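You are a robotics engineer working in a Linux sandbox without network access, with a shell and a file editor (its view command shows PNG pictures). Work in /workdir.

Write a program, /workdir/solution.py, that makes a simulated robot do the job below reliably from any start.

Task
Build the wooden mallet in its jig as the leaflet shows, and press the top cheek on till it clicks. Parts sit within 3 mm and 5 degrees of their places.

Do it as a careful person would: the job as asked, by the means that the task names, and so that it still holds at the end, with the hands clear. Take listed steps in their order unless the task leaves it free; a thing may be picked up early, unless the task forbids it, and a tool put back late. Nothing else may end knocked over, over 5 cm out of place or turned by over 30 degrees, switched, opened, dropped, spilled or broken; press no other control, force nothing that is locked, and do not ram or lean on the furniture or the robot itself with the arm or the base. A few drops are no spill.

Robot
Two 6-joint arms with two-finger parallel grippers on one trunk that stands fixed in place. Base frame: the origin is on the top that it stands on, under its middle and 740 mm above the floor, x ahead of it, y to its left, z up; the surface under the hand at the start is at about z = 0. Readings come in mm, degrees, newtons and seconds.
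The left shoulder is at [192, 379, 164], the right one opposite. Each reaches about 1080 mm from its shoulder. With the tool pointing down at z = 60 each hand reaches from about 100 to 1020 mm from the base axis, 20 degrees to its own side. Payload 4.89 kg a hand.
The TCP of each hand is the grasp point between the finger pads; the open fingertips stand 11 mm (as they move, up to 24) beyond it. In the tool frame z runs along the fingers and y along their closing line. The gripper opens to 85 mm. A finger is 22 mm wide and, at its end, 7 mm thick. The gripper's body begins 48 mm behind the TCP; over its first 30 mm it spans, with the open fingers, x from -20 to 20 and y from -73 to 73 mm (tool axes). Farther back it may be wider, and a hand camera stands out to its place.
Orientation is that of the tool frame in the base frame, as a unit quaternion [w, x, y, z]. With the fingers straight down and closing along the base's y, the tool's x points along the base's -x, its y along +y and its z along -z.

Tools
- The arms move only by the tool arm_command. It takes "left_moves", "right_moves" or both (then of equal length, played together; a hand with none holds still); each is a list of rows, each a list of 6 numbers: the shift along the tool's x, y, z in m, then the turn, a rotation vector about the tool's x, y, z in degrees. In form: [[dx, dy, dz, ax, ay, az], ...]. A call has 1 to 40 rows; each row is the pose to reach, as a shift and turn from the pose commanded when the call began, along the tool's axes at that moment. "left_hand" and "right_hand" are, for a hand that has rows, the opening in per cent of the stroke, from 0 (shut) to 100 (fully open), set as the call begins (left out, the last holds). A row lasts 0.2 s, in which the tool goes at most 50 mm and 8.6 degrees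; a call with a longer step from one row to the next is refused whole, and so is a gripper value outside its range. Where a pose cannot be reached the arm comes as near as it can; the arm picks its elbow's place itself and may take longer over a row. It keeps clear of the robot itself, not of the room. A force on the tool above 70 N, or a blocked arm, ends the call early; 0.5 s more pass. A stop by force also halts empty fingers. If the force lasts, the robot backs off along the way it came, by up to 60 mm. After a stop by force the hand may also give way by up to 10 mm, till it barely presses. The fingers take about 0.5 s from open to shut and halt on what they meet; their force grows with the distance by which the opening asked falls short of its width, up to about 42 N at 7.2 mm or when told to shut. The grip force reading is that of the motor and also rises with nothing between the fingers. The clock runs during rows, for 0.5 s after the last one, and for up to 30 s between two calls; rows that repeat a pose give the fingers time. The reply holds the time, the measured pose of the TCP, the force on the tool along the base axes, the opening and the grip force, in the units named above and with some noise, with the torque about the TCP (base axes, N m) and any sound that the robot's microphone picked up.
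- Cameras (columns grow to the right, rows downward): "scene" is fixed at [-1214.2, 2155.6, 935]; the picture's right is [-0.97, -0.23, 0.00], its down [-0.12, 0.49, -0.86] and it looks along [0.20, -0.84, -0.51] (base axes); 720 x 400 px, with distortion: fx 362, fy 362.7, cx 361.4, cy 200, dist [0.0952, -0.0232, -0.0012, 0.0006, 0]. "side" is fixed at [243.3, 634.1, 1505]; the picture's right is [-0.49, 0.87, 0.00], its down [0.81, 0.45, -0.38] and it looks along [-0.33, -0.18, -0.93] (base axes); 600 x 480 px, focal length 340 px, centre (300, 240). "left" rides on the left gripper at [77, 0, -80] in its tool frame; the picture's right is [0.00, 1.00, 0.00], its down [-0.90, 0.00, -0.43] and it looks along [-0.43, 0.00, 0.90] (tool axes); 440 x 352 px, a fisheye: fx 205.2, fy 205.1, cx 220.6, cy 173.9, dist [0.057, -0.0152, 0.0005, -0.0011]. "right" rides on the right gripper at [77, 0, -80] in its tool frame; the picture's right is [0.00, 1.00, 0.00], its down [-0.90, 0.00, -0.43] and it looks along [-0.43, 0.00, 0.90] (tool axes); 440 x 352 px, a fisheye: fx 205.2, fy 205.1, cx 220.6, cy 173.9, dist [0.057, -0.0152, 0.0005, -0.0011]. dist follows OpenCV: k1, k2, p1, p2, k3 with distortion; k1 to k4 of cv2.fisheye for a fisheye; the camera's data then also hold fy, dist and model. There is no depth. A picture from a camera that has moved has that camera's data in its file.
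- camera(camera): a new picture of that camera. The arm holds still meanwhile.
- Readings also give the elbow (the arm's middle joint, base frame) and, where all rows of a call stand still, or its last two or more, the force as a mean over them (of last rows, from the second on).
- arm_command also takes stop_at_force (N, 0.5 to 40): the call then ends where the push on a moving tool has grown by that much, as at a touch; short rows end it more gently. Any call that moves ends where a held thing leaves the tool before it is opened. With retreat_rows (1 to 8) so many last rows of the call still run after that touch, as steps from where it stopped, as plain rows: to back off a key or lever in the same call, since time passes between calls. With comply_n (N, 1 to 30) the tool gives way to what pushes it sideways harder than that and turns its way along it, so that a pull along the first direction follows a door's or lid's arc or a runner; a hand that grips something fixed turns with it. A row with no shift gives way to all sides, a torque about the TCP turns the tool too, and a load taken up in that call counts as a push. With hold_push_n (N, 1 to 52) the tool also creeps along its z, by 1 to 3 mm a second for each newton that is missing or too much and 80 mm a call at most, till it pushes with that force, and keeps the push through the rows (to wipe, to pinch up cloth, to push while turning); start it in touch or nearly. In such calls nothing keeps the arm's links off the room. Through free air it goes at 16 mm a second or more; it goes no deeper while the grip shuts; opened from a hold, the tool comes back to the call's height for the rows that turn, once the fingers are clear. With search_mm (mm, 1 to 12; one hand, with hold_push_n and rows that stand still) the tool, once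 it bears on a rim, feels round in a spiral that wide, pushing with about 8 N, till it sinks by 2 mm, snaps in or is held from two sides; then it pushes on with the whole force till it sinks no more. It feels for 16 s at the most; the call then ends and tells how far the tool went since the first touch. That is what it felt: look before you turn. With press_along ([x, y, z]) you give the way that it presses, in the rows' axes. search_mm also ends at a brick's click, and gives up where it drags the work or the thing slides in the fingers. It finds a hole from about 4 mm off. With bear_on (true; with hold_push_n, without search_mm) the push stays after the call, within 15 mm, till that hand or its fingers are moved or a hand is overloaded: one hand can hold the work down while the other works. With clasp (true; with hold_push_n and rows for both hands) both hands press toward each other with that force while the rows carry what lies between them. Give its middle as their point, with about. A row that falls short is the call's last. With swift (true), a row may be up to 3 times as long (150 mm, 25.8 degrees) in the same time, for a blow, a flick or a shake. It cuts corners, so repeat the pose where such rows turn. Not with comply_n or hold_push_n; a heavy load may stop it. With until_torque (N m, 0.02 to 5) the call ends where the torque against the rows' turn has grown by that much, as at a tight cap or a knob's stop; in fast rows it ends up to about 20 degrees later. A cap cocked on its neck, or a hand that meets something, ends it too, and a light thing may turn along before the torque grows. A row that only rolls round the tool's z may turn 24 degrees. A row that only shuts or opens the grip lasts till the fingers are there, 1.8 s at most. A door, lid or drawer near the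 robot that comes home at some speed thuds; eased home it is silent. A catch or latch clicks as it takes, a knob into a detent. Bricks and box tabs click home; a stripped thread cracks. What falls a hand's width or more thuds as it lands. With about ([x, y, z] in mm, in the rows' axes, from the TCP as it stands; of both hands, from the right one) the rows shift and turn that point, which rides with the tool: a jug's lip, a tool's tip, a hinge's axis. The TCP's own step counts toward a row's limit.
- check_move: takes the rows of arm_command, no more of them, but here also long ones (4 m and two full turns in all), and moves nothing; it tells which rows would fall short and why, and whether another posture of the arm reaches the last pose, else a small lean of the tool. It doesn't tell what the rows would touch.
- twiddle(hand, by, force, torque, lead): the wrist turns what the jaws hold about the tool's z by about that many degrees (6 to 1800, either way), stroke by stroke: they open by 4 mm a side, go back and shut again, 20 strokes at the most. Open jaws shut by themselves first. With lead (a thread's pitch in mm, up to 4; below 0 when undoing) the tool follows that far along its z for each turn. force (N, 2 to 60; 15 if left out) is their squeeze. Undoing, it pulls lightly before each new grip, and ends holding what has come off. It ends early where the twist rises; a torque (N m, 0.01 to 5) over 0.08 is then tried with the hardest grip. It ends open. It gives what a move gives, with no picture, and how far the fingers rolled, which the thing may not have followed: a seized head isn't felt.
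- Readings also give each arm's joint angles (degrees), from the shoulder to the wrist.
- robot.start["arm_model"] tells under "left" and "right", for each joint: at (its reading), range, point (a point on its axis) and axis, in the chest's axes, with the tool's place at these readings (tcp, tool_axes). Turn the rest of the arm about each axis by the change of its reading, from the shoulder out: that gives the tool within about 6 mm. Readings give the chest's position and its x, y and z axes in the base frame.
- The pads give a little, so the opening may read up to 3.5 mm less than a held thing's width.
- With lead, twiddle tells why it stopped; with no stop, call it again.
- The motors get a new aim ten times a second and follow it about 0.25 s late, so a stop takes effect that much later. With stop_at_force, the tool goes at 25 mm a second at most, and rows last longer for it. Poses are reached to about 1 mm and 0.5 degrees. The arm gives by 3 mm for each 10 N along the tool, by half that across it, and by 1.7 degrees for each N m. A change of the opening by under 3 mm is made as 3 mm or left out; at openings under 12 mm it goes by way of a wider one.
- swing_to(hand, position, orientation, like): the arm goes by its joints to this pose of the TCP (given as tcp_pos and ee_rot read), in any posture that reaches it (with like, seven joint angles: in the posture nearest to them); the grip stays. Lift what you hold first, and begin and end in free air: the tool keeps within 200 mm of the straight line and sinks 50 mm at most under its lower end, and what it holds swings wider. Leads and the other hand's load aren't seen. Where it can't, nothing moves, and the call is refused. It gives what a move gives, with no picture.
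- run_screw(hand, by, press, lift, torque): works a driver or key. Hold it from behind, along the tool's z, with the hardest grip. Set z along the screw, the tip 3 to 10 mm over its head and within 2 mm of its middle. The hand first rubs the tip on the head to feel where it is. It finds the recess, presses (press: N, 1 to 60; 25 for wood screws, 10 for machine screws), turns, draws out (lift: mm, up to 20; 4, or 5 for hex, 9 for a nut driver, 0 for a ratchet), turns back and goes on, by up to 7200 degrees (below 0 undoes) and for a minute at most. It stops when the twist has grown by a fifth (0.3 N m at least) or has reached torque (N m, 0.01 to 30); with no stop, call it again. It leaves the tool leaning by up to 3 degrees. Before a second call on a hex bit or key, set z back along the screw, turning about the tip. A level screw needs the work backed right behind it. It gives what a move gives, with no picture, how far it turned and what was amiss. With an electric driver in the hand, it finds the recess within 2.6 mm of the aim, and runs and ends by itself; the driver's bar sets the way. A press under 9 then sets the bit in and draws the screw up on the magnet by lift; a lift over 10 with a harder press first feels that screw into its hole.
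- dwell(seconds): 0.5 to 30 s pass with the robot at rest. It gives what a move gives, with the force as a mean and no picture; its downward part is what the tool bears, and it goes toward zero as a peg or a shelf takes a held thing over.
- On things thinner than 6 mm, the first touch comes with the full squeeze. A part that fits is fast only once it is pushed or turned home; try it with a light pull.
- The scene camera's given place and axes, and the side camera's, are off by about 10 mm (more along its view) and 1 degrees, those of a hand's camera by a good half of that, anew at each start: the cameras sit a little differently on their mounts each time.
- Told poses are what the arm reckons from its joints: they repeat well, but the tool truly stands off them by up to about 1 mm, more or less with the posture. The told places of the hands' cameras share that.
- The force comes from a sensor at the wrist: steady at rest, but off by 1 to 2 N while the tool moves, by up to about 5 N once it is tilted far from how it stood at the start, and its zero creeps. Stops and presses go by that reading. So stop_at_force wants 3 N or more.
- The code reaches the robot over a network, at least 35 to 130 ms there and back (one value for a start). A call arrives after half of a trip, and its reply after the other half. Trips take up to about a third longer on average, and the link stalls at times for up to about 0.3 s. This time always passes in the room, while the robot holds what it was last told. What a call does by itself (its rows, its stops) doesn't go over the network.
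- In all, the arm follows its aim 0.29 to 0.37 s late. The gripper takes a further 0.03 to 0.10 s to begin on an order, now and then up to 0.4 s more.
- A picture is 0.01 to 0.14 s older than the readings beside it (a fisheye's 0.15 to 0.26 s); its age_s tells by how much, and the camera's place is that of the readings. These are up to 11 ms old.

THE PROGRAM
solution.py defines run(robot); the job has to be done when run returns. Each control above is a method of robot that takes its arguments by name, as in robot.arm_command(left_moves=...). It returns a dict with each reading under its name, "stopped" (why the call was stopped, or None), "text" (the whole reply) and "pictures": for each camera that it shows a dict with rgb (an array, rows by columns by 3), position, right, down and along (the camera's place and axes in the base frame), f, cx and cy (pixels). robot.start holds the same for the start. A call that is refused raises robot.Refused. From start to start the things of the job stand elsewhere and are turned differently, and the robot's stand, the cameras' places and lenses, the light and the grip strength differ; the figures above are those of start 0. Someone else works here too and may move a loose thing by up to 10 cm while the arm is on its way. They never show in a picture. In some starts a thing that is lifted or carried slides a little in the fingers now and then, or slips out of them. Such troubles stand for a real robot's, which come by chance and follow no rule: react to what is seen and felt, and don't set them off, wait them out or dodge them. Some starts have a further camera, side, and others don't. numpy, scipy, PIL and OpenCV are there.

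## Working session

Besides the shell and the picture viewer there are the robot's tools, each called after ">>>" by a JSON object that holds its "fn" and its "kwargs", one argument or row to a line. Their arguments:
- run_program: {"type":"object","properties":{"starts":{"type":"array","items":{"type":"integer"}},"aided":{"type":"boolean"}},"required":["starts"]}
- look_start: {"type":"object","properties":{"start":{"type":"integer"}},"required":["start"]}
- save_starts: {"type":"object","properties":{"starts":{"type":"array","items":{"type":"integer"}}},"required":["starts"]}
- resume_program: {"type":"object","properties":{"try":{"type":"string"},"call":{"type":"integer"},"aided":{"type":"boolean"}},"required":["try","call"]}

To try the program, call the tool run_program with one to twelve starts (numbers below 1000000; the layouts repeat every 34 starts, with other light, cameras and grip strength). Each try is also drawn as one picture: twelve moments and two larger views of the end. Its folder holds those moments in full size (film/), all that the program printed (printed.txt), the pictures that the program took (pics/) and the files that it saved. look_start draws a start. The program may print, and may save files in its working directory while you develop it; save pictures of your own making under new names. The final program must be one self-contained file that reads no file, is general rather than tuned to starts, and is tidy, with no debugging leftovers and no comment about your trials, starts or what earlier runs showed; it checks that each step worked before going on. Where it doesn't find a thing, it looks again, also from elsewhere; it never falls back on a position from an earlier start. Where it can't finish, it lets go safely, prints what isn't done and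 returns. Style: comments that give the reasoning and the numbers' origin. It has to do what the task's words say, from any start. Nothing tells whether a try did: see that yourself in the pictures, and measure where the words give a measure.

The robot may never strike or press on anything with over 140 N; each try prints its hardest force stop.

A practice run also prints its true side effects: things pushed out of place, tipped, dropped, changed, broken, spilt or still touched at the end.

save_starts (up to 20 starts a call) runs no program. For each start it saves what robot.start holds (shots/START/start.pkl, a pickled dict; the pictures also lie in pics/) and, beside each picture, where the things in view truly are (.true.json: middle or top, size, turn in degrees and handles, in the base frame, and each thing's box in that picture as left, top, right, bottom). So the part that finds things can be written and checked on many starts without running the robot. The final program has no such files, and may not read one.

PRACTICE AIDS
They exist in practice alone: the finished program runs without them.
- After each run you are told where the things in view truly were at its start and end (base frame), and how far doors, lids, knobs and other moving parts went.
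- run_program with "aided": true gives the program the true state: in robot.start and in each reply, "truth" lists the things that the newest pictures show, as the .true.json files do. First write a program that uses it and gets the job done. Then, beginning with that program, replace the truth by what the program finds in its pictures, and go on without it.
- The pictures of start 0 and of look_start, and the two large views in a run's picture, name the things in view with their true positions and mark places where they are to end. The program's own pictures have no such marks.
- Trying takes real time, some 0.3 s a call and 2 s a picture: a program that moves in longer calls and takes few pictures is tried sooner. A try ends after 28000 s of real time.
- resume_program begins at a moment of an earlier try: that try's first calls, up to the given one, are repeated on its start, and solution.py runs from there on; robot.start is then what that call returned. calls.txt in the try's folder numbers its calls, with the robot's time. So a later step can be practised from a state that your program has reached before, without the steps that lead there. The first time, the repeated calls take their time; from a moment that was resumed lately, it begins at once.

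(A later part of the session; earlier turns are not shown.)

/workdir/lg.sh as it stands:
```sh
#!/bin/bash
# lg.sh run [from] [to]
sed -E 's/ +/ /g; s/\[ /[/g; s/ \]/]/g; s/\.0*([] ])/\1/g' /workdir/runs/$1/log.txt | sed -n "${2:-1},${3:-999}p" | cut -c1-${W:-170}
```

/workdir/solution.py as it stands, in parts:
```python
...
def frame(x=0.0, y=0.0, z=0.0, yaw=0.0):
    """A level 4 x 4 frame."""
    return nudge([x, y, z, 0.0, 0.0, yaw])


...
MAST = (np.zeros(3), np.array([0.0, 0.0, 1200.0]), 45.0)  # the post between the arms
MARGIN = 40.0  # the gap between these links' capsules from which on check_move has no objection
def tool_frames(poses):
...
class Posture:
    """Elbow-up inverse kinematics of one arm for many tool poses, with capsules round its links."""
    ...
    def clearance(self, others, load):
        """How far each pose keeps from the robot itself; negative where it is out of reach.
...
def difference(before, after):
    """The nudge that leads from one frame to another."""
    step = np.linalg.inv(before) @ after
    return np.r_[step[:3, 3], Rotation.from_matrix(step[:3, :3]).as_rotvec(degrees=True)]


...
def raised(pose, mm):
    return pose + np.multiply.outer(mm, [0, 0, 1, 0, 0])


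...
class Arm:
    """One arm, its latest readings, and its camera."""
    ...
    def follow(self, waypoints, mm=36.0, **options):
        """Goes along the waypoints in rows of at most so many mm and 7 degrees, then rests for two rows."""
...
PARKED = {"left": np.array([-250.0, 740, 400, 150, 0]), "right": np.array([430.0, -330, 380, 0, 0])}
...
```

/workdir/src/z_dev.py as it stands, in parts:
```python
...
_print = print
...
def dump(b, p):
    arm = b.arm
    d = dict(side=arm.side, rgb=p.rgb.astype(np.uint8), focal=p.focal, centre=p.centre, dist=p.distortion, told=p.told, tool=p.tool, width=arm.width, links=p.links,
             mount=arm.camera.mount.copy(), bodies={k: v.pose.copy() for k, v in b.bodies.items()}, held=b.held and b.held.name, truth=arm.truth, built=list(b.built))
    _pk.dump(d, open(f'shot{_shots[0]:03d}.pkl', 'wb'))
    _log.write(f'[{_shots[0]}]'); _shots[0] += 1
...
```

>>> {"fn": "run_program", "kwargs": {
  "starts": [14,10,4,9,15,19,25],
  "aided": true
}}

```text
start 14: the program ran to its end; ended at 520 s after 271 calls; force stops 0; side effects: none; picture: runs/014_start14/film.png
truly, at the start (base frame, mm): pegged mallet cheek middle [211.0, 806.0, 25.0], turned -122.0 degrees; mallet core block middle [184.0, 666.0, 10.0], turned -169.0 degrees; mallet core block middle [472.0, 236.0, 10.0], turned -115.0 degrees; mallet handle middle [405.0, 494.0, 9.0], turned -92.0 degrees; smooth mallet cheek middle [148.0, 171.0, 10.0], turned -90.0 degrees; new sanding sleeve middle [260.0, 75.0, 38.0], turned -90.0 degrees; drum washer middle [290.0, -245.0, 149.0], turned -90.0 degrees; sander leaflet middle [599.0, -245.0, 133.0], turned -90.0 degrees; worn sanding sleeve middle [290.0, -245.0, 106.0], turned -90.0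 degrees; spindle sanding machine middle [291.0, -245.0, 85.0], turned -90.0 degrees
truly, at the end (base frame, mm): pegged mallet cheek middle [272.0, 565.0, 37.0], turned 90.0 degrees; mallet core block middle [311.0, 565.0, 41.0], turned -90.0 degrees; mallet core block middle [232.0, 565.0, 41.0], turned -90.0 degrees; mallet handle middle [271.0, 451.0, 40.0], turned -90.0 degrees; smooth mallet cheek middle [272.0, 565.0, 60.0], turned -90.0 degrees; spindle knob middle [290.0, -245.0, 166.0], turned -90.0 degrees; drum washer middle [290.0, -245.0, 149.0], turned -90.0 degrees; mallet leaflet middle [556.0, 507.0, 133.0], turned -92.0 degrees; worn sanding sleeve middle [290.0, -245.0, 106.0], turned -90.0 degrees; sander leaflet middle [599.0, -245.0, 133.0], turned -90.0 degrees; spindle sanding machine middle [291.0, -245.0, 85.0], turned -90.0 degrees
pegged cheek: the arm did not get to its goal (stopped in row 6 (left hand): the held thing left the tool; the commanded pose is now the measured one)
near block: it has slid in the fingers, and is put back
The mallet is built, and its top cheek has clicked.

start 10: the program ran to its end; ended at 643 s after 334 calls; force stops 0; side effects: none; picture: runs/014_start10/film.png
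truly, at the start (base frame, mm): pegged mallet cheek middle [127.0, 694.0, 25.0], turned -118.0 degrees; mallet core block middle [282.0, 721.0, 10.0], turned 77.0 degrees; mallet core block middle [363.0, 216.0, 10.0], turned -117.0 degrees; mallet handle middle [398.0, 467.0, 9.0], turned -84.0 degrees; smooth mallet cheek middle [102.0, 252.0, 10.0], turned 132.0 degrees; mallet leaflet middle [584.0, 475.0, 133.0], turned -96.0 degrees; spindle knob middle [290.0, -245.0, 166.0], turned -90.0 degrees; new sanding sleeve middle [260.0, 75.0, 38.0], turned -90.0 degrees; drum washer middle [290.0, -245.0, 149.0], turned -90.0 degrees; sander leaflet middle [599.0, -245.0, 133.0], turned -90.0 degrees; worn sanding sleeve middle [290.0, -245.0, 106.0], turned -90.0 degrees; spindle sanding machine middle [291.0, -245.0, 85.0], turned -90.0 degrees
truly, at the end (base frame, mm): pegged mallet cheek middle [272.0, 565.0, 37.0], turned 90.0 degrees; mallet core block middle [311.0, 565.0, 41.0], turned -90.0 degrees; mallet core block middle [233.0, 565.0, 41.0], turned -90.0 degrees; mallet handle middle [271.0, 452.0, 40.0], turned -90.0 degrees; smooth mallet cheek middle [272.0, 565.0, 60.0], turned -90.0 degrees; spindle knob middle [290.0, -245.0, 166.0], turned -90.0 degrees; drum washer middle [290.0, -245.0, 149.0], turned -90.0 degrees; worn sanding sleeve middle [290.0, -245.0, 106.0], turned -90.0 degrees; mallet leaflet middle [584.0, 475.0, 133.0], turned -96.0 degrees; sander leaflet middle [599.0, -245.0, 133.0], turned -90.0 degrees; spindle sanding machine middle [291.0, -245.0, 85.0], turned -90.0 degrees
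pegged cheek: the arm did not get to its goal (stopped in row 4 (left hand): the held thing left the tool; the commanded pose is now the measured one)
far block: the arm did not get to its goal (stopped in row 7 (left hand): the held thing left the tool; the commanded pose is now the measured one)
near block: it is not where it was
handle: it did not come up
The mallet is built, and its top cheek has clicked.

start 4: the program ran to its end; ended at 1072 s after 506 calls; force stops 0; side effects: none; picture: runs/014_start4/film.png
truly, at the start (base frame, mm): pegged mallet cheek middle [180.0, 693.0, 25.0], turned 84.0 degrees; mallet core block middle [349.0, 700.0, 10.0], turned -116.0 degrees; mallet core block middle [315.0, 216.0, 10.0], turned -62.0 degrees; mallet handle middle [402.0, 471.0, 9.0], turned -94.0 degrees; smooth mallet cheek middle [79.0, 270.0, 10.0], turned -126.0 degrees; new sanding sleeve middle [260.0, 75.0, 38.0], turned -90.0 degrees; spindle knob middle [290.0, -245.0, 166.0], turned -90.0 degrees; drum washer middle [290.0, -245.0, 149.0], turned -90.0 degrees; worn sanding sleeve middle [290.0, -245.0, 106.0], turned -90.0 degrees; spindle sanding machine middle [291.0, -245.0, 85.0], turned -90.0 degrees; sander leaflet middle [599.0, -245.0, 133.0], turned -90.0 degrees
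truly, at the end (base frame, mm): pegged mallet cheek middle [271.0, 564.0, 37.0], turned 90.0 degrees; mallet core block middle [310.0, 564.0, 41.0], turned -90.0 degrees; mallet core block middle [232.0, 564.0, 41.0], turned -90.0 degrees; mallet handle middle [272.0, 451.0, 40.0], turned -90.0 degrees; smooth mallet cheek middle [272.0, 564.0, 61.0], turned -90.0 degrees; spindle knob middle [290.0, -245.0, 166.0], turned -90.0 degrees; drum washer middle [290.0, -245.0, 149.0], turned -90.0 degrees; mallet leaflet middle [560.0, 452.0, 133.0], turned -91.0 degrees; worn sanding sleeve middle [290.0, -245.0, 106.0], turned -90.0 degrees; sander leaflet middle [599.0, -245.0, 133.0], turned -90.0 degrees; spindle sanding machine middle [291.0, -245.0, 85.0], turned -90.0 degrees
top cheek: it has slid in the fingers, and is put back
top cheek: it has slid in the fingers, and is put back
top cheek: it has slid in the fingers, and is put back
top cheek: it has slid in the fingers, and is put back
top cheek: it has slid in the fingers, and is put back
top cheek: it has slid in the fingers, and is put back
top cheek: it has slid in the fingers, and is put back
top cheek: it has slid in the fingers, and is put back
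top cheek: it has slid in the fingers, and is put back
top cheek: it has slid in the fingers, and is put back
top cheek: it has slid in the fingers, and is put back
top cheek: it has slid in the fingers, and is put back
top cheek: it has slid in the fingers, and is put back
top cheek: it has slid in the fingers, and is put back
top cheek: it has slid in the fingers, and is put back
top cheek: it has slid in the fingers, and is put back
Not done: the top cheek would not go in.  Parts not built in: top cheek.

start 9: the program ran to its end; ended at 464 s after 241 calls; force stops 0; side effects: none; picture: runs/014_start9/film.png
truly, at the start (base frame, mm): pegged mallet cheek middle [390.0, 476.0, 25.0], turned 173.0 degrees; mallet core block middle [187.0, 358.0, 10.0], turned -89.0 degrees; mallet core block middle [430.0, -73.0, 10.0], turned -87.0 degrees; mallet handle middle [415.0, 154.0, 9.0], turned -93.0 degrees; smooth mallet cheek middle [223.0, -81.0, 10.0], turned 169.0 degrees; mallet leaflet middle [621.0, 237.0, 133.0], turned -87.0 degrees; label feeder middle [301.0, 1000.0, 38.0], turned -90.0 degrees; new sanding sleeve middle [260.0, -225.0, 38.0], turned -90.0 degrees
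truly, at the end (base frame, mm): pegged mallet cheek middle [273.0, 265.0, 37.0], turned -90.0 degrees; mallet core block middle [312.0, 265.0, 41.0], turned -90.0 degrees; mallet core block middle [234.0, 265.0, 41.0], turned -90.0 degrees; mallet handle middle [273.0, 152.0, 40.0], turned -90.0 degrees; smooth mallet cheek middle [273.0, 265.0, 60.0], turned -90.0 degrees; mallet leaflet middle [621.0, 237.0, 133.0], turned -87.0 degrees; spindle knob middle [290.0, -545.0, 166.0], turned -90.0 degrees; drum washer middle [290.0, -545.0, 149.0], turned -90.0 degrees; worn sanding sleeve middle [290.0, -545.0, 106.0], turned -90.0 degrees; new sanding sleeve middle [260.0, -225.0, 38.0], turned -90.0 degrees; sander leaflet middle [599.0, -545.0, 133.0], turned -90.0 degrees; spindle sanding machine middle [291.0, -545.0, 85.0], turned -90.0 degrees
pegged cheek: it is not where it was
The mallet is built, and its top cheek has clicked.

start 15: the program ran to its end; ended at 343 s after 200 calls; force stops 0; side effects: none; picture: runs/014_start15/film.png
truly, at the start (base frame, mm): pegged mallet cheek middle [86.0, 621.0, 25.0], turned 52.0 degrees; mallet core block middle [381.0, 683.0, 10.0], turned -18.0 degrees; mallet core block middle [287.0, 218.0, 10.0], turned -128.0 degrees; mallet handle middle [417.0, 441.0, 9.0], turned 81.0 degrees; smooth mallet cheek middle [102.0, 194.0, 10.0], turned -45.0 degrees; mallet leaflet middle [596.0, 505.0, 133.0], turned -94.0 degrees; new sanding sleeve middle [260.0, 75.0, 38.0], turned -90.0 degrees; spindle knob middle [290.0, -245.0, 166.0], turned -90.0 degrees; sander leaflet middle [599.0, -245.0, 133.0], turned -90.0 degrees; drum washer middle [290.0, -245.0, 149.0], turned -90.0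 degrees; worn sanding sleeve middle [290.0, -245.0, 106.0], turned -90.0 degrees; spindle sanding machine middle [291.0, -245.0, 85.0], turned -90.0 degrees
truly, at the end (base frame, mm): pegged mallet cheek middle [272.0, 566.0, 37.0], turned -90.0 degrees; mallet core block middle [312.0, 566.0, 41.0], turned -90.0 degrees; mallet core block middle [381.0, 240.0, 29.0], turned 120.0 degrees; mallet handle middle [417.0, 441.0, 9.0], turned 81.0 degrees; smooth mallet cheek middle [102.0, 194.0, 10.0], turned -45.0 degrees; new sanding sleeve middle [260.0, 75.0, 38.0], turned -90.0 degrees; spindle knob middle [290.0, -245.0, 166.0], turned -90.0 degrees; drum washer middle [290.0, -245.0, 149.0], turned -90.0 degrees; worn sanding sleeve middle [290.0, -245.0, 106.0], turned -90.0 degrees; sander leaflet middle [599.0, -245.0, 133.0], turned -90.0 degrees; mallet leaflet middle [596.0, 505.0, 133.0], turned -94.0 degrees; spindle sanding machine middle [291.0, -245.0, 85.0], turned -90.0 degrees
far block: the arm did not get to its goal (stopped in row 5 (left hand): the held thing left the tool; the commanded pose is now the measured one)
near block: the arm did not get to its goal (stopped in row 6 (left hand): the held thing left the tool; the commanded pose is now the measured one)
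near block: the arm did not get to its goal (None)
near block: the arm did not get to its goal (None)
near block: the arm did not get to its goal (None)
near block: the arm did not get to its goal (None)
near block: the arm did not get to its goal (None)
near block: the arm did not get to its goal (None)
near block: the arm did not get to its goal (None)
near block: the arm did not get to its goal (None)
near block: the arm did not get to its goal (None)
near block: the arm did not get to its goal (None)
near block: the arm did not get to its goal (None)
near block: the arm did not get to its goal (None)
near block: the arm did not get to its goal (None)
near block: the arm did not get to its goal (None)
near block: the arm did not get to its goal (None)
near block: the arm did not get to its goal (None)
Not done: the near block would not go in.  Parts not built in: near block, handle, top cheek.

start 19: the program ran to its end; ended at 345 s after 185 calls; force stops 0; side effects: none; picture: runs/014_start19/film.png
truly, at the start (base frame, mm): pegged mallet cheek middle [260.0, 781.0, 25.0], turned -172.0 degrees; mallet core block middle [392.0, 772.0, 10.0], turned -21.0 degrees; mallet core block middle [465.0, 218.0, 10.0], turned -71.0 degrees; mallet handle middle [397.0, 468.0, 9.0], turned -81.0 degrees; smooth mallet cheek middle [255.0, 232.0, 10.0], turned -86.0 degrees; new sanding sleeve middle [260.0, 75.0, 38.0], turned -90.0 degrees; spindle knob middle [290.0, -245.0, 166.0], turned -90.0 degrees; drum washer middle [290.0, -245.0, 149.0], turned -90.0 degrees; sander leaflet middle [599.0, -245.0, 133.0], turned -90.0 degrees; worn sanding sleeve middle [290.0, -245.0, 106.0], turned -90.0 degrees; spindle sanding machine middle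 [291.0, -245.0, 85.0], turned -90.0 degrees
truly, at the end (base frame, mm): pegged mallet cheek middle [272.0, 566.0, 37.0], turned -90.0 degrees; mallet core block middle [312.0, 566.0, 41.0], turned -90.0 degrees; mallet core block middle [233.0, 566.0, 41.0], turned -90.0 degrees; mallet handle middle [271.0, 452.0, 40.0], turned -90.0 degrees; smooth mallet cheek middle [272.0, 566.0, 60.0], turned 90.0 degrees; spindle knob middle [290.0, -245.0, 166.0], turned -90.0 degrees; drum washer middle [290.0, -245.0, 149.0], turned -90.0 degrees; worn sanding sleeve middle [290.0, -245.0, 106.0], turned -90.0 degrees; mallet leaflet middle [620.0, 519.0, 133.0], turned -90.0 degrees; sander leaflet middle [599.0, -245.0, 133.0], turned -90.0 degrees; spindle sanding machine middle [291.0, -245.0, 85.0], turned -90.0 degrees
The mallet is built, and its top cheek has clicked.

start 25: the program ran to its end; ended at 536 s after 295 calls; force stops 0; side effects: none; picture: runs/014_start25/film.png
truly, at the start (base frame, mm): pegged mallet cheek middle [120.0, 731.0, 25.0], turned -75.0 degrees; mallet core block middle [334.0, 757.0, 10.0], turned -161.0 degrees; mallet core block middle [396.0, 212.0, 10.0], turned -91.0 degrees; mallet handle middle [380.0, 412.0, 9.0], turned -89.0 degrees; smooth mallet cheek middle [273.0, 167.0, 10.0], turned 127.0 degrees; new sanding sleeve middle [260.0, 25.0, 38.0], turned -90.0 degrees; spindle knob middle [290.0, -295.0, 166.0], turned -90.0 degrees; drum washer middle [290.0, -295.0, 149.0], turned -90.0 degrees; sander leaflet middle [599.0, -295.0, 133.0], turned -90.0 degrees; worn sanding sleeve middle [290.0, -295.0, 106.0], turned -90.0 degrees; spindle sanding machine middle [291.0, -295.0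, 85.0], turned -90.0 degrees
truly, at the end (base frame, mm): pegged mallet cheek middle [272.0, 516.0, 37.0], turned -90.0 degrees; mallet core block middle [311.0, 515.0, 41.0], turned -90.0 degrees; mallet core block middle [233.0, 516.0, 41.0], turned -90.0 degrees; mallet handle middle [272.0, 401.0, 40.0], turned -90.0 degrees; smooth mallet cheek middle [272.0, 516.0, 60.0], turned -90.0 degrees; spindle knob middle [290.0, -295.0, 166.0], turned -90.0 degrees; drum washer middle [290.0, -295.0, 149.0], turned -90.0 degrees; mallet leaflet middle [566.0, 441.0, 133.0], turned -93.0 degrees; worn sanding sleeve middle [290.0, -295.0, 106.0], turned -90.0 degrees; sander leaflet middle [599.0, -295.0, 133.0], turned -90.0 degrees; spindle sanding machine middle [291.0, -295.0, 85.0], turned -90.0 degrees
pegged cheek: it is not where it was
far block: the arm did not get to its goal (stopped in row 5 (left hand): the held thing left the tool; the commanded pose is now the measured one)
handle: the arm did not get to its goal (stopped in row 4 (left hand): the held thing left the tool; the commanded pose is now the measured one)
The mallet is built, and its top cheek has clicked.
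```

```bash
cd /workdir && W=210 ./lg.sh 014_start4 | awk '/misfit top/{f=1} f' | head -60
```

```text
 misfit top cheek [191.66 294.52 -49.98 0 0 -35.29]
top cheek relay right [-36.62 0 36.56 180 20] [110.46 249.43 36.56 -35.26 20] 72 [120 275 0] 120.0
[45][46][47][48][49]calibrated 0.94 [271.76 565.43 0] -0.57 [1.27 1.6 11.85 -0.16 -0.53 0.88]
[50] over 0.98 [2.27 2.2 0 -0 -0 -0.72]
 gripped 0.1 [-1.9 -0.3 4.8] [0.03 -0.46 0.54 0.19 -0.04]
[51] fresh 0.82 true [-0.5 -1.7 0.5] tilt 0
[52] hold 0.9 [-1.97 -0.37 -4.12 -0.11 4.68 -0.05] SLID true [-0.9 -1.4 0.9] tilt 5
!! top cheek: it has slid in the fingers, and is put back
[53][54] again 0.86 2
 found 0.93 [75.86 269.84 0] -36.78 0 true [1.6 1.4 0.5] tilt 0
 misfit top cheek [-196.36 -295.25 -49.98 -0 -0 -36.81]
top cheek relay right [34.89 0 36.17 -0 15] [103.8 248.94 36.17 -36.78 15] 72 [120 275 0] -60.0
[55] over 0.99 [0.24 -0.35 0 -0 0 0.05]
 gripped 0.1 [-0.4 0.3 1.1] [0.3 -0.24 0.33 0.14 0.3]
[56] fresh 0.91 true [1.2 1.5 0.5] tilt 0
[57] hold 0.93 [1.78 0.02 -4.12 0.06 -4.81 0.03] SLID true [0.3 1.6 0] tilt 5
!! top cheek: it has slid in the fingers, and is put back
[58][59] again 0.89 2
 found 0.96 [75.04 269.55 0] 142.75 0 true [-1.9 -0.8 0.5] tilt 0
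 misfit top cheek [197.18 295.54 -49.98 0 0 -37.27]
top cheek relay right [-34.89 0 36.17 180 15] [102.81 248.43 36.17 -37.25 15] 72 [120 275 0] 120.0
[60] over 0.98 [-0.56 0.59 0 -0 0 0.01]
 gripped 0.1 [-0.8 0.2 1.2] [-0 -0.22 0.23 -0.06 -0.14]
[61] fresh 0.69 true [-0.5 -1.9 0.5] tilt 0
[62] hold 0.92 [-1.28 0.18 -4.04 -0.11 4.78 -0.04] SLID true [-1.4 -1.8 0.7] tilt 5
!! top cheek: it has slid in the fingers, and is put back
[63][64] again 0.89 2
 found 0.96 [74.28 269.03 0] 142.01 0 true [-1.4 -1 0.5] tilt 0
 misfit top cheek [197.94 296.06 -49.98 0 0 -38.01]
top cheek relay right [-35.34 0 29.56 180 20] [102.13 247.27 29.56 -37.99 20] 72 [120 275 0] 120.0
[65] over 0.98 [0.06 0.33 0 0 -0 0]
 gripped 0.1 [0.2 -0.2 1.4] [-0.08 0.04 0.34 -0.3 -0.23]
[66] fresh 0.87 true [-1.2 -1.1 0.5] tilt 0
[67] hold 0.95 [-1.15 -0.2 -3.24 -0.03 4.88 -0.13] SLID true [-1.3 -1.8 0.8] tilt 5
!! top cheek: it has slid in the fingers, and is put back
[68][69] again 0.88 2
 found 0.95 [73.39 268.19 0] 141.46 0 true [-1.4 -0.8 0.5] tilt 0
 misfit top cheek [198.83 296.89 -49.98 0 0 -38.56]
top cheek relay right [-33.95 0 29.17 180 15] [99.95 247.04 29.17 -38.54 15] 72 [120 275 0] 120.0
[70] over 0.98 [-0.25 0.46 -0 0 -0 -0.02]
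 gripped 0.1 [-0.3 0 2.2] [0.05 0.28 0.33 0.04 0.33]
[71] fresh 0.91 true [-1.1 -2.1 0.5] tilt 0
[72] hold 0.94 [-1.56 0.15 -3.19 0.01 4.54 -0.1] SLID true [-0.5 -1.6 0.7] tilt 5
!! top cheek: it has slid in the fingers, and is put back
[73][74] again 0.89 2
 found 0.96 [73.17 267.72 0] 140.93 0 true [-1.2 -1.4 0.5] tilt 0
 misfit top cheek [199.06 297.36 -49.98 0 0 -39.1]
top cheek relay right [-33.95 0 29.17 180 15] [99.52 246.32 29.17 -39.07 15] 72 [120 275 0] 120.0
[75] over 0.98 [-0.3 0.79 -0 -0 -0 0.02]
 gripped 0.1 [0 0.5 1.5] [0.13 0.07 0.33 -0.11 -0.05]
[76] fresh 0.89 true [-0.8 -1.7 0.5] tilt 0
[77] hold 0.92 [-1.56 0.18 -3.33 -0.03 4.56 -0.03] SLID true [-1.2 -1.7 0.8] tilt 5
!! top cheek: it has slid in the fingers, and is put back
[78][79] again 0.88 2
 found 0.95 [72.76 266.77 0] -39.75 0 true [1.6 1.6 0.5] tilt 0
 misfit top cheek [-199.47 -298.31 -49.98 -0 -0 -39.78]
top cheek relay right [34.61 0 25.56 -0 20] [99.37 244.64 25.56 -39.75 20] 72 [120 275 0] -60.0
[80] over 0.98 [-0.03 -0.22 0 0 0 -0.06]
 gripped 0.1 [-0.1 -0.2 2] [0.02 -0.15 0.34 -0.07 -0.15]
[81] fresh 0.96 true [1.5 1.7 0.5] tilt 0
```

```bash
cd /workdir && W=330 ./lg.sh 014_start15 | awk '/misfit near/{f=1} f' | head -24; for r in runs/014*; do grep -B1 -h "held thing left" $r/log.txt | grep -E "way|>" | sed -E 's/ +/ /g;s/\.//g' | cut -c1-190; done
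```

```text
 misfit near block [55.29 -344.15 -30.98 -0 -0 -38.1]
near block direct [8.01 0 25.17 -0 15] 72.0
[36] mark pegged cheek 0.87 [273 565.98 12] -179.99
[37] over 0.84 [-0.31 -0.31 0 -0 -0 0.24]
 gripped 0 [-1.7 -0.7 4.7] [0.49 -0.28 1.03 0.21 -0.06]
[38] fresh 0.89 true [-0.5 0.2 0.5] tilt 180
[39] hold 0.99 [0.55 0.04 0.33 0.03 -0.07 -0.02] true [0.2 0.3 -0.3] tilt 180
 way [289 216 51 -38 15] [284 288 88 -38 10] [269 537 116 -7 17] [237 566 112 0 15] [237 566 112 0 15]
 > 239.5 stopped in row 6 (left hand): the held thing left the tool; the commanded pose is now the measured one
!! near block: the arm did not get to its goal (stopped in row 6 (left hand): the held thing left the tool; the commanded pose is now the measured one)
[40][41] again 0.11 2
[42][43][44] found 0.84 [340.47 228.49 19] -61.5 180 true [0.6 -0.4 -0.5] tilt 0
 misfit near block [112.75 -336.82 -11.98 92.05 154.68 -0.01]
near block relay left [5.9 -8.31 -8.33 -90 155] [330.35 229.71 27.33 28.5 -25] 74.2 [345 225 0] -60.0
[45] over 0.94 [-0.82 -0.25 -0.35 0.06 0.05 -0.01]
 gripped 0.2 [0.2 0.3 2] [-0.33 -0.17 0.31 -0.06 0.16]
[46] fresh 0.89 true [1.3 0.4 -0.2] tilt 0
[47] hold 0.96 [-0.15 0.54 0.62 -0.31 0.06 0.14] true [0.8 0.8 0] tilt 0
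 way [331 229 53 28 -25] [358 234 93 -146 65] [365 231 71 -150 65] [365 231 63 -150 65]
[48] hold 0.92 [-0.08 0.22 0.97 -0.06 -0.06 0.15] true [-1.1 -0 -0.3] tilt 90
!! near block: the arm did not get to its goal (None)
!! near block: the arm did not get to its goal (None)
!! near block: the arm did not get to its goal (None)
!! near block: the arm did not get to its goal (None)
 way [130 693 50 -28 15] [242 573 79 -5 18] [275 566 70 -0 15] [275 566 70 -0 15]
 > 852 stopped in row 4 (left hand): the held thing left the tool; the commanded pose is now the measured one
 way [276 722 50 167 15] [318 611 108 36 18] [315 566 111 -0 15] [315 566 111 -0 15]
 > 1814 stopped in row 7 (left hand): the held thing left the tool; the commanded pose is now the measured one
 > 3622 stopped in row 5 (left hand): the held thing left the tool; the commanded pose is now the measured one
 way [215 804 51 -32 15] [276 565 71 -0 15] [276 565 71 -0 15]
 > 912 stopped in row 6 (left hand): the held thing left the tool; the commanded pose is now the measured one
 way [384 688 50 72 15] [339 602 108 15 18] [317 566 111 -0 15] [317 566 111 -0 15]
 > 1479 stopped in row 5 (left hand): the held thing left the tool; the commanded pose is now the measured one
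 way [289 216 51 -38 15] [284 288 88 -38 10] [269 537 116 -7 17] [237 566 112 0 15] [237 566 112 0 15]
 > 2395 stopped in row 6 (left hand): the held thing left the tool; the commanded pose is now the measured one
 way [335 753 50 -71 15] [337 539 108 -6 19] [316 515 111 -0 15] [316 515 111 -0 15]
 > 1744 stopped in row 5 (left hand): the held thing left the tool; the commanded pose is now the measured one
 way [396 416 55 -90 25] [360 413 99 -95 25] [298 398 102 -92 29] [271 395 105 -90 25] [271 395 105 -90 25]
 > 3454 stopped in row 4 (left hand): the held thing left the tool; the commanded pose is now the measured one
```

```bash
cd /workdir && ls runs/014_start15 | head -8; sed -n '140,156p' runs/014_start15/calls.txt | cut -c1-260; grep -n "65" runs/014_start15/calls.txt | head -3 | cut -c1-200
```

```text
calls.txt
clutter.npy
film
film.png
log.txt
pics
printed.txt
shot000.pkl
140 275.0 s arm_command
141 277.4 s arm_command
142 278.9 s arm_command
143 278.9 s camera
144 280.6 s arm_command
145 280.7 s camera
146 289.0 s arm_command
147 289.0 s camera
148 291.2 s arm_command
149 292.8 s arm_command
150 294.1 s arm_command
151 296.3 s arm_command
152 297.6 s arm_command
153 298.6 s arm_command
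154 299.4 s arm_command
155 300.5 s arm_command
156 301.4 s arm_command
24:24 65.8 s arm_command
25:25 65.8 s camera
65:65 144.1 s camera
```

View /workdir/runs/014_start15/film.png

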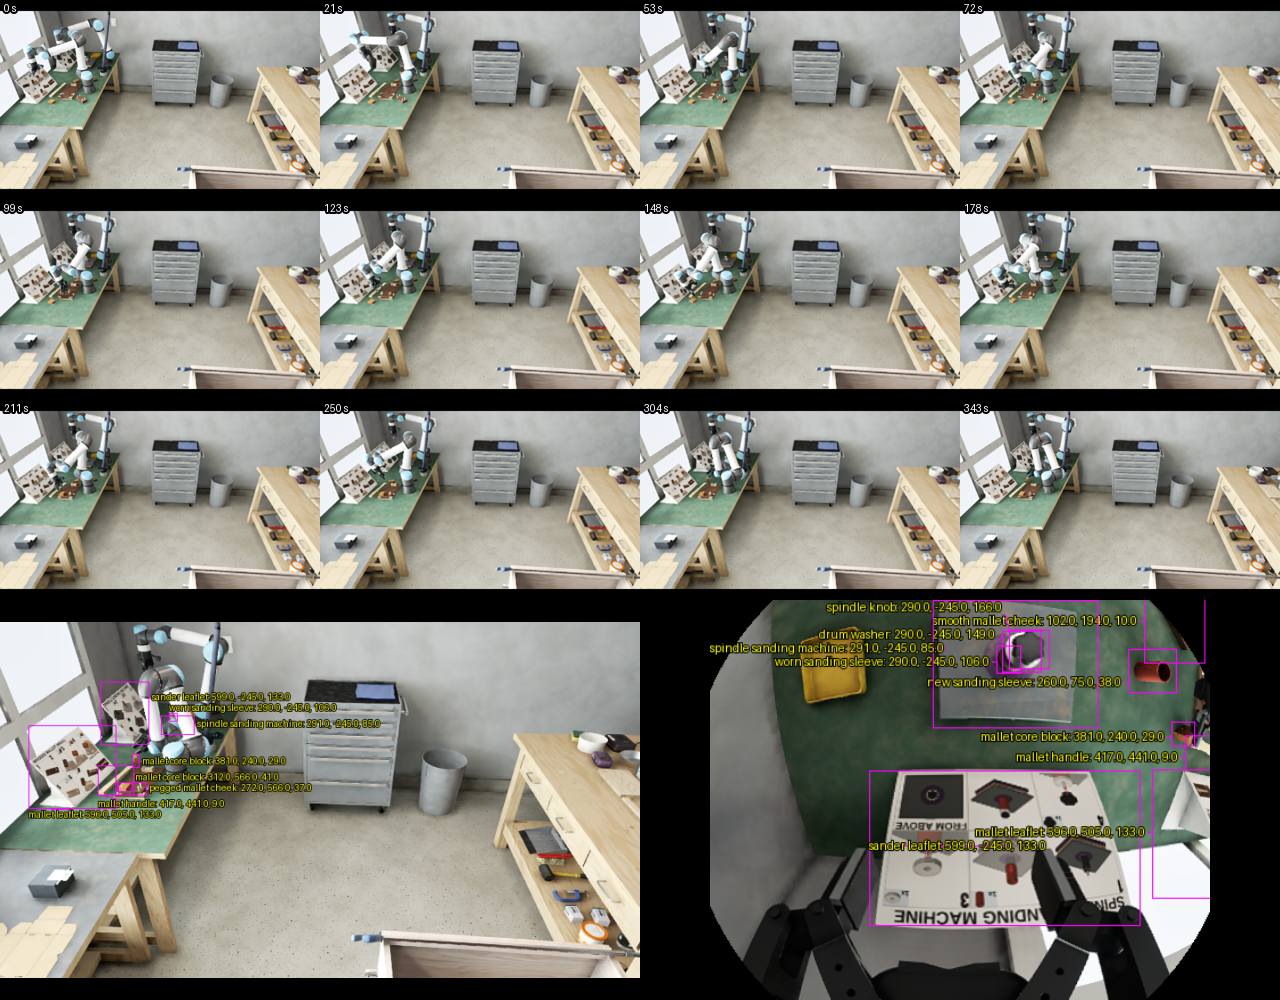

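```bash
cd /workdir && cat > /tmp/probe.py <<'EOF'

def run(robot):
    arm=Arm(robot,'left');P=Posture('left',arm.pose)
    _print(arm.pose,robot.start['left_joint angles'],robot.start['left_elbow'],P.forearm[1][0],P.reachable,P.clearance([MAST],np.zeros((0,3))))
    _print(robot.start['text'][:400])
    r=robot.arm_command(left_moves=[(difference(arm.tool,frame(z=20)@arm.tool)/[1000,1000,1000,1,1,1]).tolist()])
    _print(r['text'][:900])
EOF
cat src/[a-s]_*.py src/z_dev.py /tmp/probe.py > solution.py; sed -n '156,166p' runs/014_start15/calls.txt; sed -n 1,80p kin.py | head -50
```

```text
156 301.4 s arm_command
157 302.3 s arm_command
158 303.4 s arm_command
159 304.3 s arm_command
160 305.1 s arm_command
161 306.2 s arm_command
162 307.1 s arm_command
163 308.0 s arm_command
164 309.1 s arm_command
165 310.0 s arm_command
166 310.9 s arm_command
import numpy as np
from scipy.spatial.transform import Rotation as Rot
Z=np.array([0,0,1.])
def ik(side,p,R):
    m=np.array([1,-1. if side=='left' else 1,1])
    B=np.array([60,-420,164.])
    p=np.asarray(p,float)*m;t=R[:,2]*m;tx=R[:,0]*m
    w3=p-242*t;v=w3-B;r=np.hypot(v[0],v[1])
    if r<136:return None
    a=np.arctan2(v[1],v[0])-np.arcsin(134/r)
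    a=(a+np.pi)%(2*np.pi)-np.pi
    e=np.array([np.cos(a),np.sin(a),0]);n=np.array([-e[1],e[0],0])
    d=np.cross(t,n);d/=np.linalg.norm(d)
    w2=w3-100*d;w1=w2-127*n
    h=(w1-B)@e;z=(w1-B)[2];c=(h*h+z*z-425**2-392**2)/(2*425*392)
    if abs(c)>=1:return None
    q4=np.arccos(c);q2=np.arctan2(h,z)-np.arctan2(392*np.sin(q4),425+392*c)
    phi=np.arctan2(-d[2],d@e)
    q7=np.arctan2(np.cross(-d,tx)@t,-d@tx)
    q=np.degrees([a,q2,0,q4,q2+q4-phi,np.arccos(t@n),q7])
    u=np.sin(q2)*e+np.cos(q2)*Z;E=B+7*n+425*u;f=(w1-E)/392
    S=B+138*n
    caps={'base':(B-164*Z,B+20*Z,60),'sh':(B+38*n,B+158*n,60),'up':(S,S+400*u,50),'elb':(E+20*n,E+140*n,55),'fore':(E+10*f,E+390*f,38),
     'w1':(w1-20*n,w1+120*n,40),'w2':(w2-10*d,w2+110*d,40),'w3':(w3-20*t,w3+100*t,40),'grip':(w3+100*t,w3+190*t,42),'fing':(w3+190*t,w3+250*t,15),'cam':(p+77*tx-80*t,p+77*tx-110*t,20)}
    return q,{k:(a*m,b*m,r) for k,(a,b,r) in caps.items()}
def segdist(c1,c2):
    a=np.linspace(c1[0],c1[1],25);d=c2[1]-c2[0]
    s=np.clip((a-c2[0])@d/(d@d),0,1)
    return np.linalg.norm(a-c2[0]-s[:,None]*d,axis=1).min()-c1[2]-c2[2]
def clear(side,p,R):
    s=ik(side,p,R)
    if s is None:return -99
    q,c=s
    if abs(q[6])>172 or abs(q[0])>168 or q[3]<10:return -99
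    f=lambda x:min(segdist(x,c[b]) for b in('sh','up','base'))
    return min(min(f(c[k]) for k in('w1','w2','w3'))-40,f((p+R@[0,-40,-65],p+R@[0,40,-65],22))-40,f((p+R@[77,0,-100],p+R@[47,0,-105],15))-25,f(c['grip'])-20)
```

>>> {"fn": "resume_program", "kwargs": {
  "try": "014_start15",
  "call": 158
}}

```text
start 15: the program ran to its end; ended at 304 s after 1 calls; force stops 0; side effects: none; picture: runs/015_start15/film.png
truly, at the start (base frame, mm): pegged mallet cheek middle [86.0, 621.0, 25.0], turned 52.0 degrees; mallet core block middle [381.0, 683.0, 10.0], turned -18.0 degrees; mallet core block middle [287.0, 218.0, 10.0], turned -128.0 degrees; mallet handle middle [417.0, 441.0, 9.0], turned 81.0 degrees; smooth mallet cheek middle [102.0, 194.0, 10.0], turned -45.0 degrees; mallet leaflet middle [596.0, 505.0, 133.0], turned -94.0 degrees; new sanding sleeve middle [260.0, 75.0, 38.0], turned -90.0 degrees; spindle knob middle [290.0, -245.0, 166.0], turned -90.0 degrees; sander leaflet middle [599.0, -245.0, 133.0], turned -90.0 degrees; drum washer middle [290.0, -245.0, 149.0], turned -90.0 degrees; worn sanding sleeve middle [290.0, -245.0, 106.0], turned -90.0 degrees; spindle sanding machine middle [291.0, -245.0, 85.0], turned -90.0 degrees
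truly, at the end (base frame, mm): pegged mallet cheek middle [272.0, 566.0, 37.0], turned -90.0 degrees; mallet core block middle [312.0, 566.0, 41.0], turned -90.0 degrees; mallet core block middle [381.0, 240.0, 29.0], turned 120.0 degrees; mallet handle middle [417.0, 441.0, 9.0], turned 81.0 degrees; smooth mallet cheek middle [102.0, 194.0, 10.0], turned -45.0 degrees; new sanding sleeve middle [260.0, 75.0, 38.0], turned -90.0 degrees; spindle knob middle [290.0, -245.0, 166.0], turned -90.0 degrees; drum washer middle [290.0, -245.0, 149.0], turned -90.0 degrees; worn sanding sleeve middle [290.0, -245.0, 106.0], turned -90.0 degrees; sander leaflet middle [599.0, -245.0, 133.0], turned -90.0 degrees; mallet leaflet middle [596.0, 505.0, 133.0], turned -94.0 degrees; spindle sanding machine middle [291.0, -245.0, 85.0], turned -90.0 degrees
[ 365.3   231.3    99.2  -149.9    64.83] [44.1, 26.9, 0.0, 151.3, 208.5, 150.6, -123.6] [192.8, 281.0, 543.1] [[192.38 282.15 543.67]] [ True] [92.59]
t: 303.4
left_tcp_pos: [365.3, 231.3, 99.2]
left_ee_rot: [-0.138, 0.815, 0.22, 0.518]
left_contact_force: [1.0, 2.0, 3.2]
left_mean force: [0.82, 1.81, 3.23]
left_wrist_torque: [-0.35, 0.44, -0.15]
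left_width: 85.2
left_grasp_force: 0.1
left_joint angles: [44.1, 26.9, 0.0, 151.3, 208.5, 150.6, -123.6]
left_elbow: [192.8, 281.0, 543.1]
right_tcp_pos: [429.7, -329.5, 379.9]
right_ee_rot: [0.001, 0.0
t: 304.2
left_tcp_pos: [365.3, 231.3, 99.2]
left_ee_rot: [-0.138, 0.815, 0.22, 0.518]
left_contact_force: [0.9, 1.6, 3.2]
left_wrist_torque: [-0.33, 0.43, -0.12]
left_width: 85.2
left_grasp_force: 0.0
left_joint angles: [44.1, 26.9, 0.0, 151.3, 208.5, 150.6, -123.6]
left_elbow: [192.8, 281.0, 543.1]
left hand out of reach, approached as far as the arm can: row 1 (row 1: the arm would meet the robot's body; short by 20.0 mm and 0.0 degrees)
right_tcp_pos: [429.7, -329.5, 379.9]
right_ee_rot: [0.0, 0.0, 1.0, 0.001]
right_contact_force: [-0.6, 0.4, 0.8]
right_wrist_torque: [-0.05, -0.08, 0.0]
right_width: 85.2
right_grasp_force: 0.0
right_joint angles: [-6.9, -18.1, 0.0, 100.2, 82.1, 89.9, -7.0]
right_elbow: [-71.0, -397.1, 567.8]
left joints allow a turn about the tool's z of: [50.0, -10.0]
chest position: [-0.0, 0.0, 164.2]
chest axes: [[1.0, 0.0, 0.0], [0.0, 1.0, 0.0], [0.0, 0.0, 1.0]]
```

```bash
cd /workdir && cat > /tmp/probe.py <<'EOF'

def run(robot):
    arm=Arm(robot,'left');other=Arm(robot,'right')
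    other.follow([raised(other.pose,100),PARKED['right']])
    arm.follow([raised(arm.pose,80),np.array([480,560,380,20,10.])])
    rng=np.random.default_rng(1);out=[];oth=[MAST,*other.links];none=np.zeros((0,3))
    while len(out)<700:
        goal=np.array([rng.uniform(60,560),rng.uniform(-150,900),rng.uniform(30,300),0,rng.uniform(-45,85)])
        goal[3]=Posture('left',goal).bearing[0]+rng.uniform(-175,175)
        poses=np.linspace(arm.pose,goal,41)[1:]
        ok=Posture('left',poses).clearance(oth,none)>MARGIN
        n=40 if ok.all() else ok.argmin()
        if n<28:continue
        poses=poses[:n]
        rows=np.array([difference(arm.aim,t) for t in tool_frames(poses)])/[1000,1000,1000,1,1,1]
        try:r=robot.check_move(left_moves=rows.tolist())
        except robot.Refused as e:r={'text':'REFUSED '+str(e)}
        out.append((poses,r['text']))
    _pk.dump(out,open('probe.pkl','wb'))
    _print(out[0][1][:300])
EOF
cat src/[a-s]_*.py src/z_dev.py /tmp/probe.py > solution.py
```

```text
(no output)
```

>>> {"fn": "run_program", "kwargs": {
  "starts": [0],
  "aided": true
}}

```text
start 0: the program ran to its end; ended at 74 s after 702 calls; force stops 0; side effects: none; picture: runs/016_start0/film.png
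truly, at the start (base frame, mm): pegged mallet cheek middle [215.0, 729.0, 25.0], turned -34.0 degrees; mallet core block middle [373.0, 687.0, 10.0], turned -104.0 degrees; mallet core block middle [428.0, 239.0, 10.0], turned -117.0 degrees; mallet handle middle [441.0, 454.0, 9.0], turned -81.0 degrees; smooth mallet cheek middle [181.0, 176.0, 10.0], turned 1.0 degrees; new sanding sleeve middle [260.0, 75.0, 38.0], turned -90.0 degrees; spindle knob middle [290.0, -245.0, 166.0], turned -90.0 degrees; drum washer middle [290.0, -245.0, 149.0], turned -90.0 degrees; sander leaflet middle [599.0, -245.0, 133.0], turned -90.0 degrees; worn sanding sleeve middle [290.0, -245.0, 106.0], turned -90.0 degrees; spindle sanding machine middle [291.0, -245.0, 85.0], turned -90.0 degrees; mallet leaflet middle [601.0, 365.0, 133.0], turned -90.0 degrees
truly, at the end (base frame, mm): pegged mallet cheek middle [215.0, 729.0, 25.0], turned -34.0 degrees; mallet core block middle [373.0, 687.0, 10.0], turned -104.0 degrees; mallet core block middle [428.0, 239.0, 10.0], turned -117.0 degrees; mallet handle middle [441.0, 454.0, 9.0], turned -81.0 degrees; smooth mallet cheek middle [181.0, 176.0, 10.0], turned 1.0 degrees; spindle knob middle [290.0, -245.0, 166.0], turned -90.0 degrees; drum washer middle [290.0, -245.0, 149.0], turned -90.0 degrees; worn sanding sleeve middle [290.0, -245.0, 106.0], turned -90.0 degrees; sander leaflet middle [599.0, -245.0, 133.0], turned -90.0 degrees; mallet leaflet middle [601.0, 365.0, 133.0], turned -90.0 degrees; spindle sanding machine middle [291.0, -245.0, 85.0], turned -90.0 degrees
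every row is in reach
```

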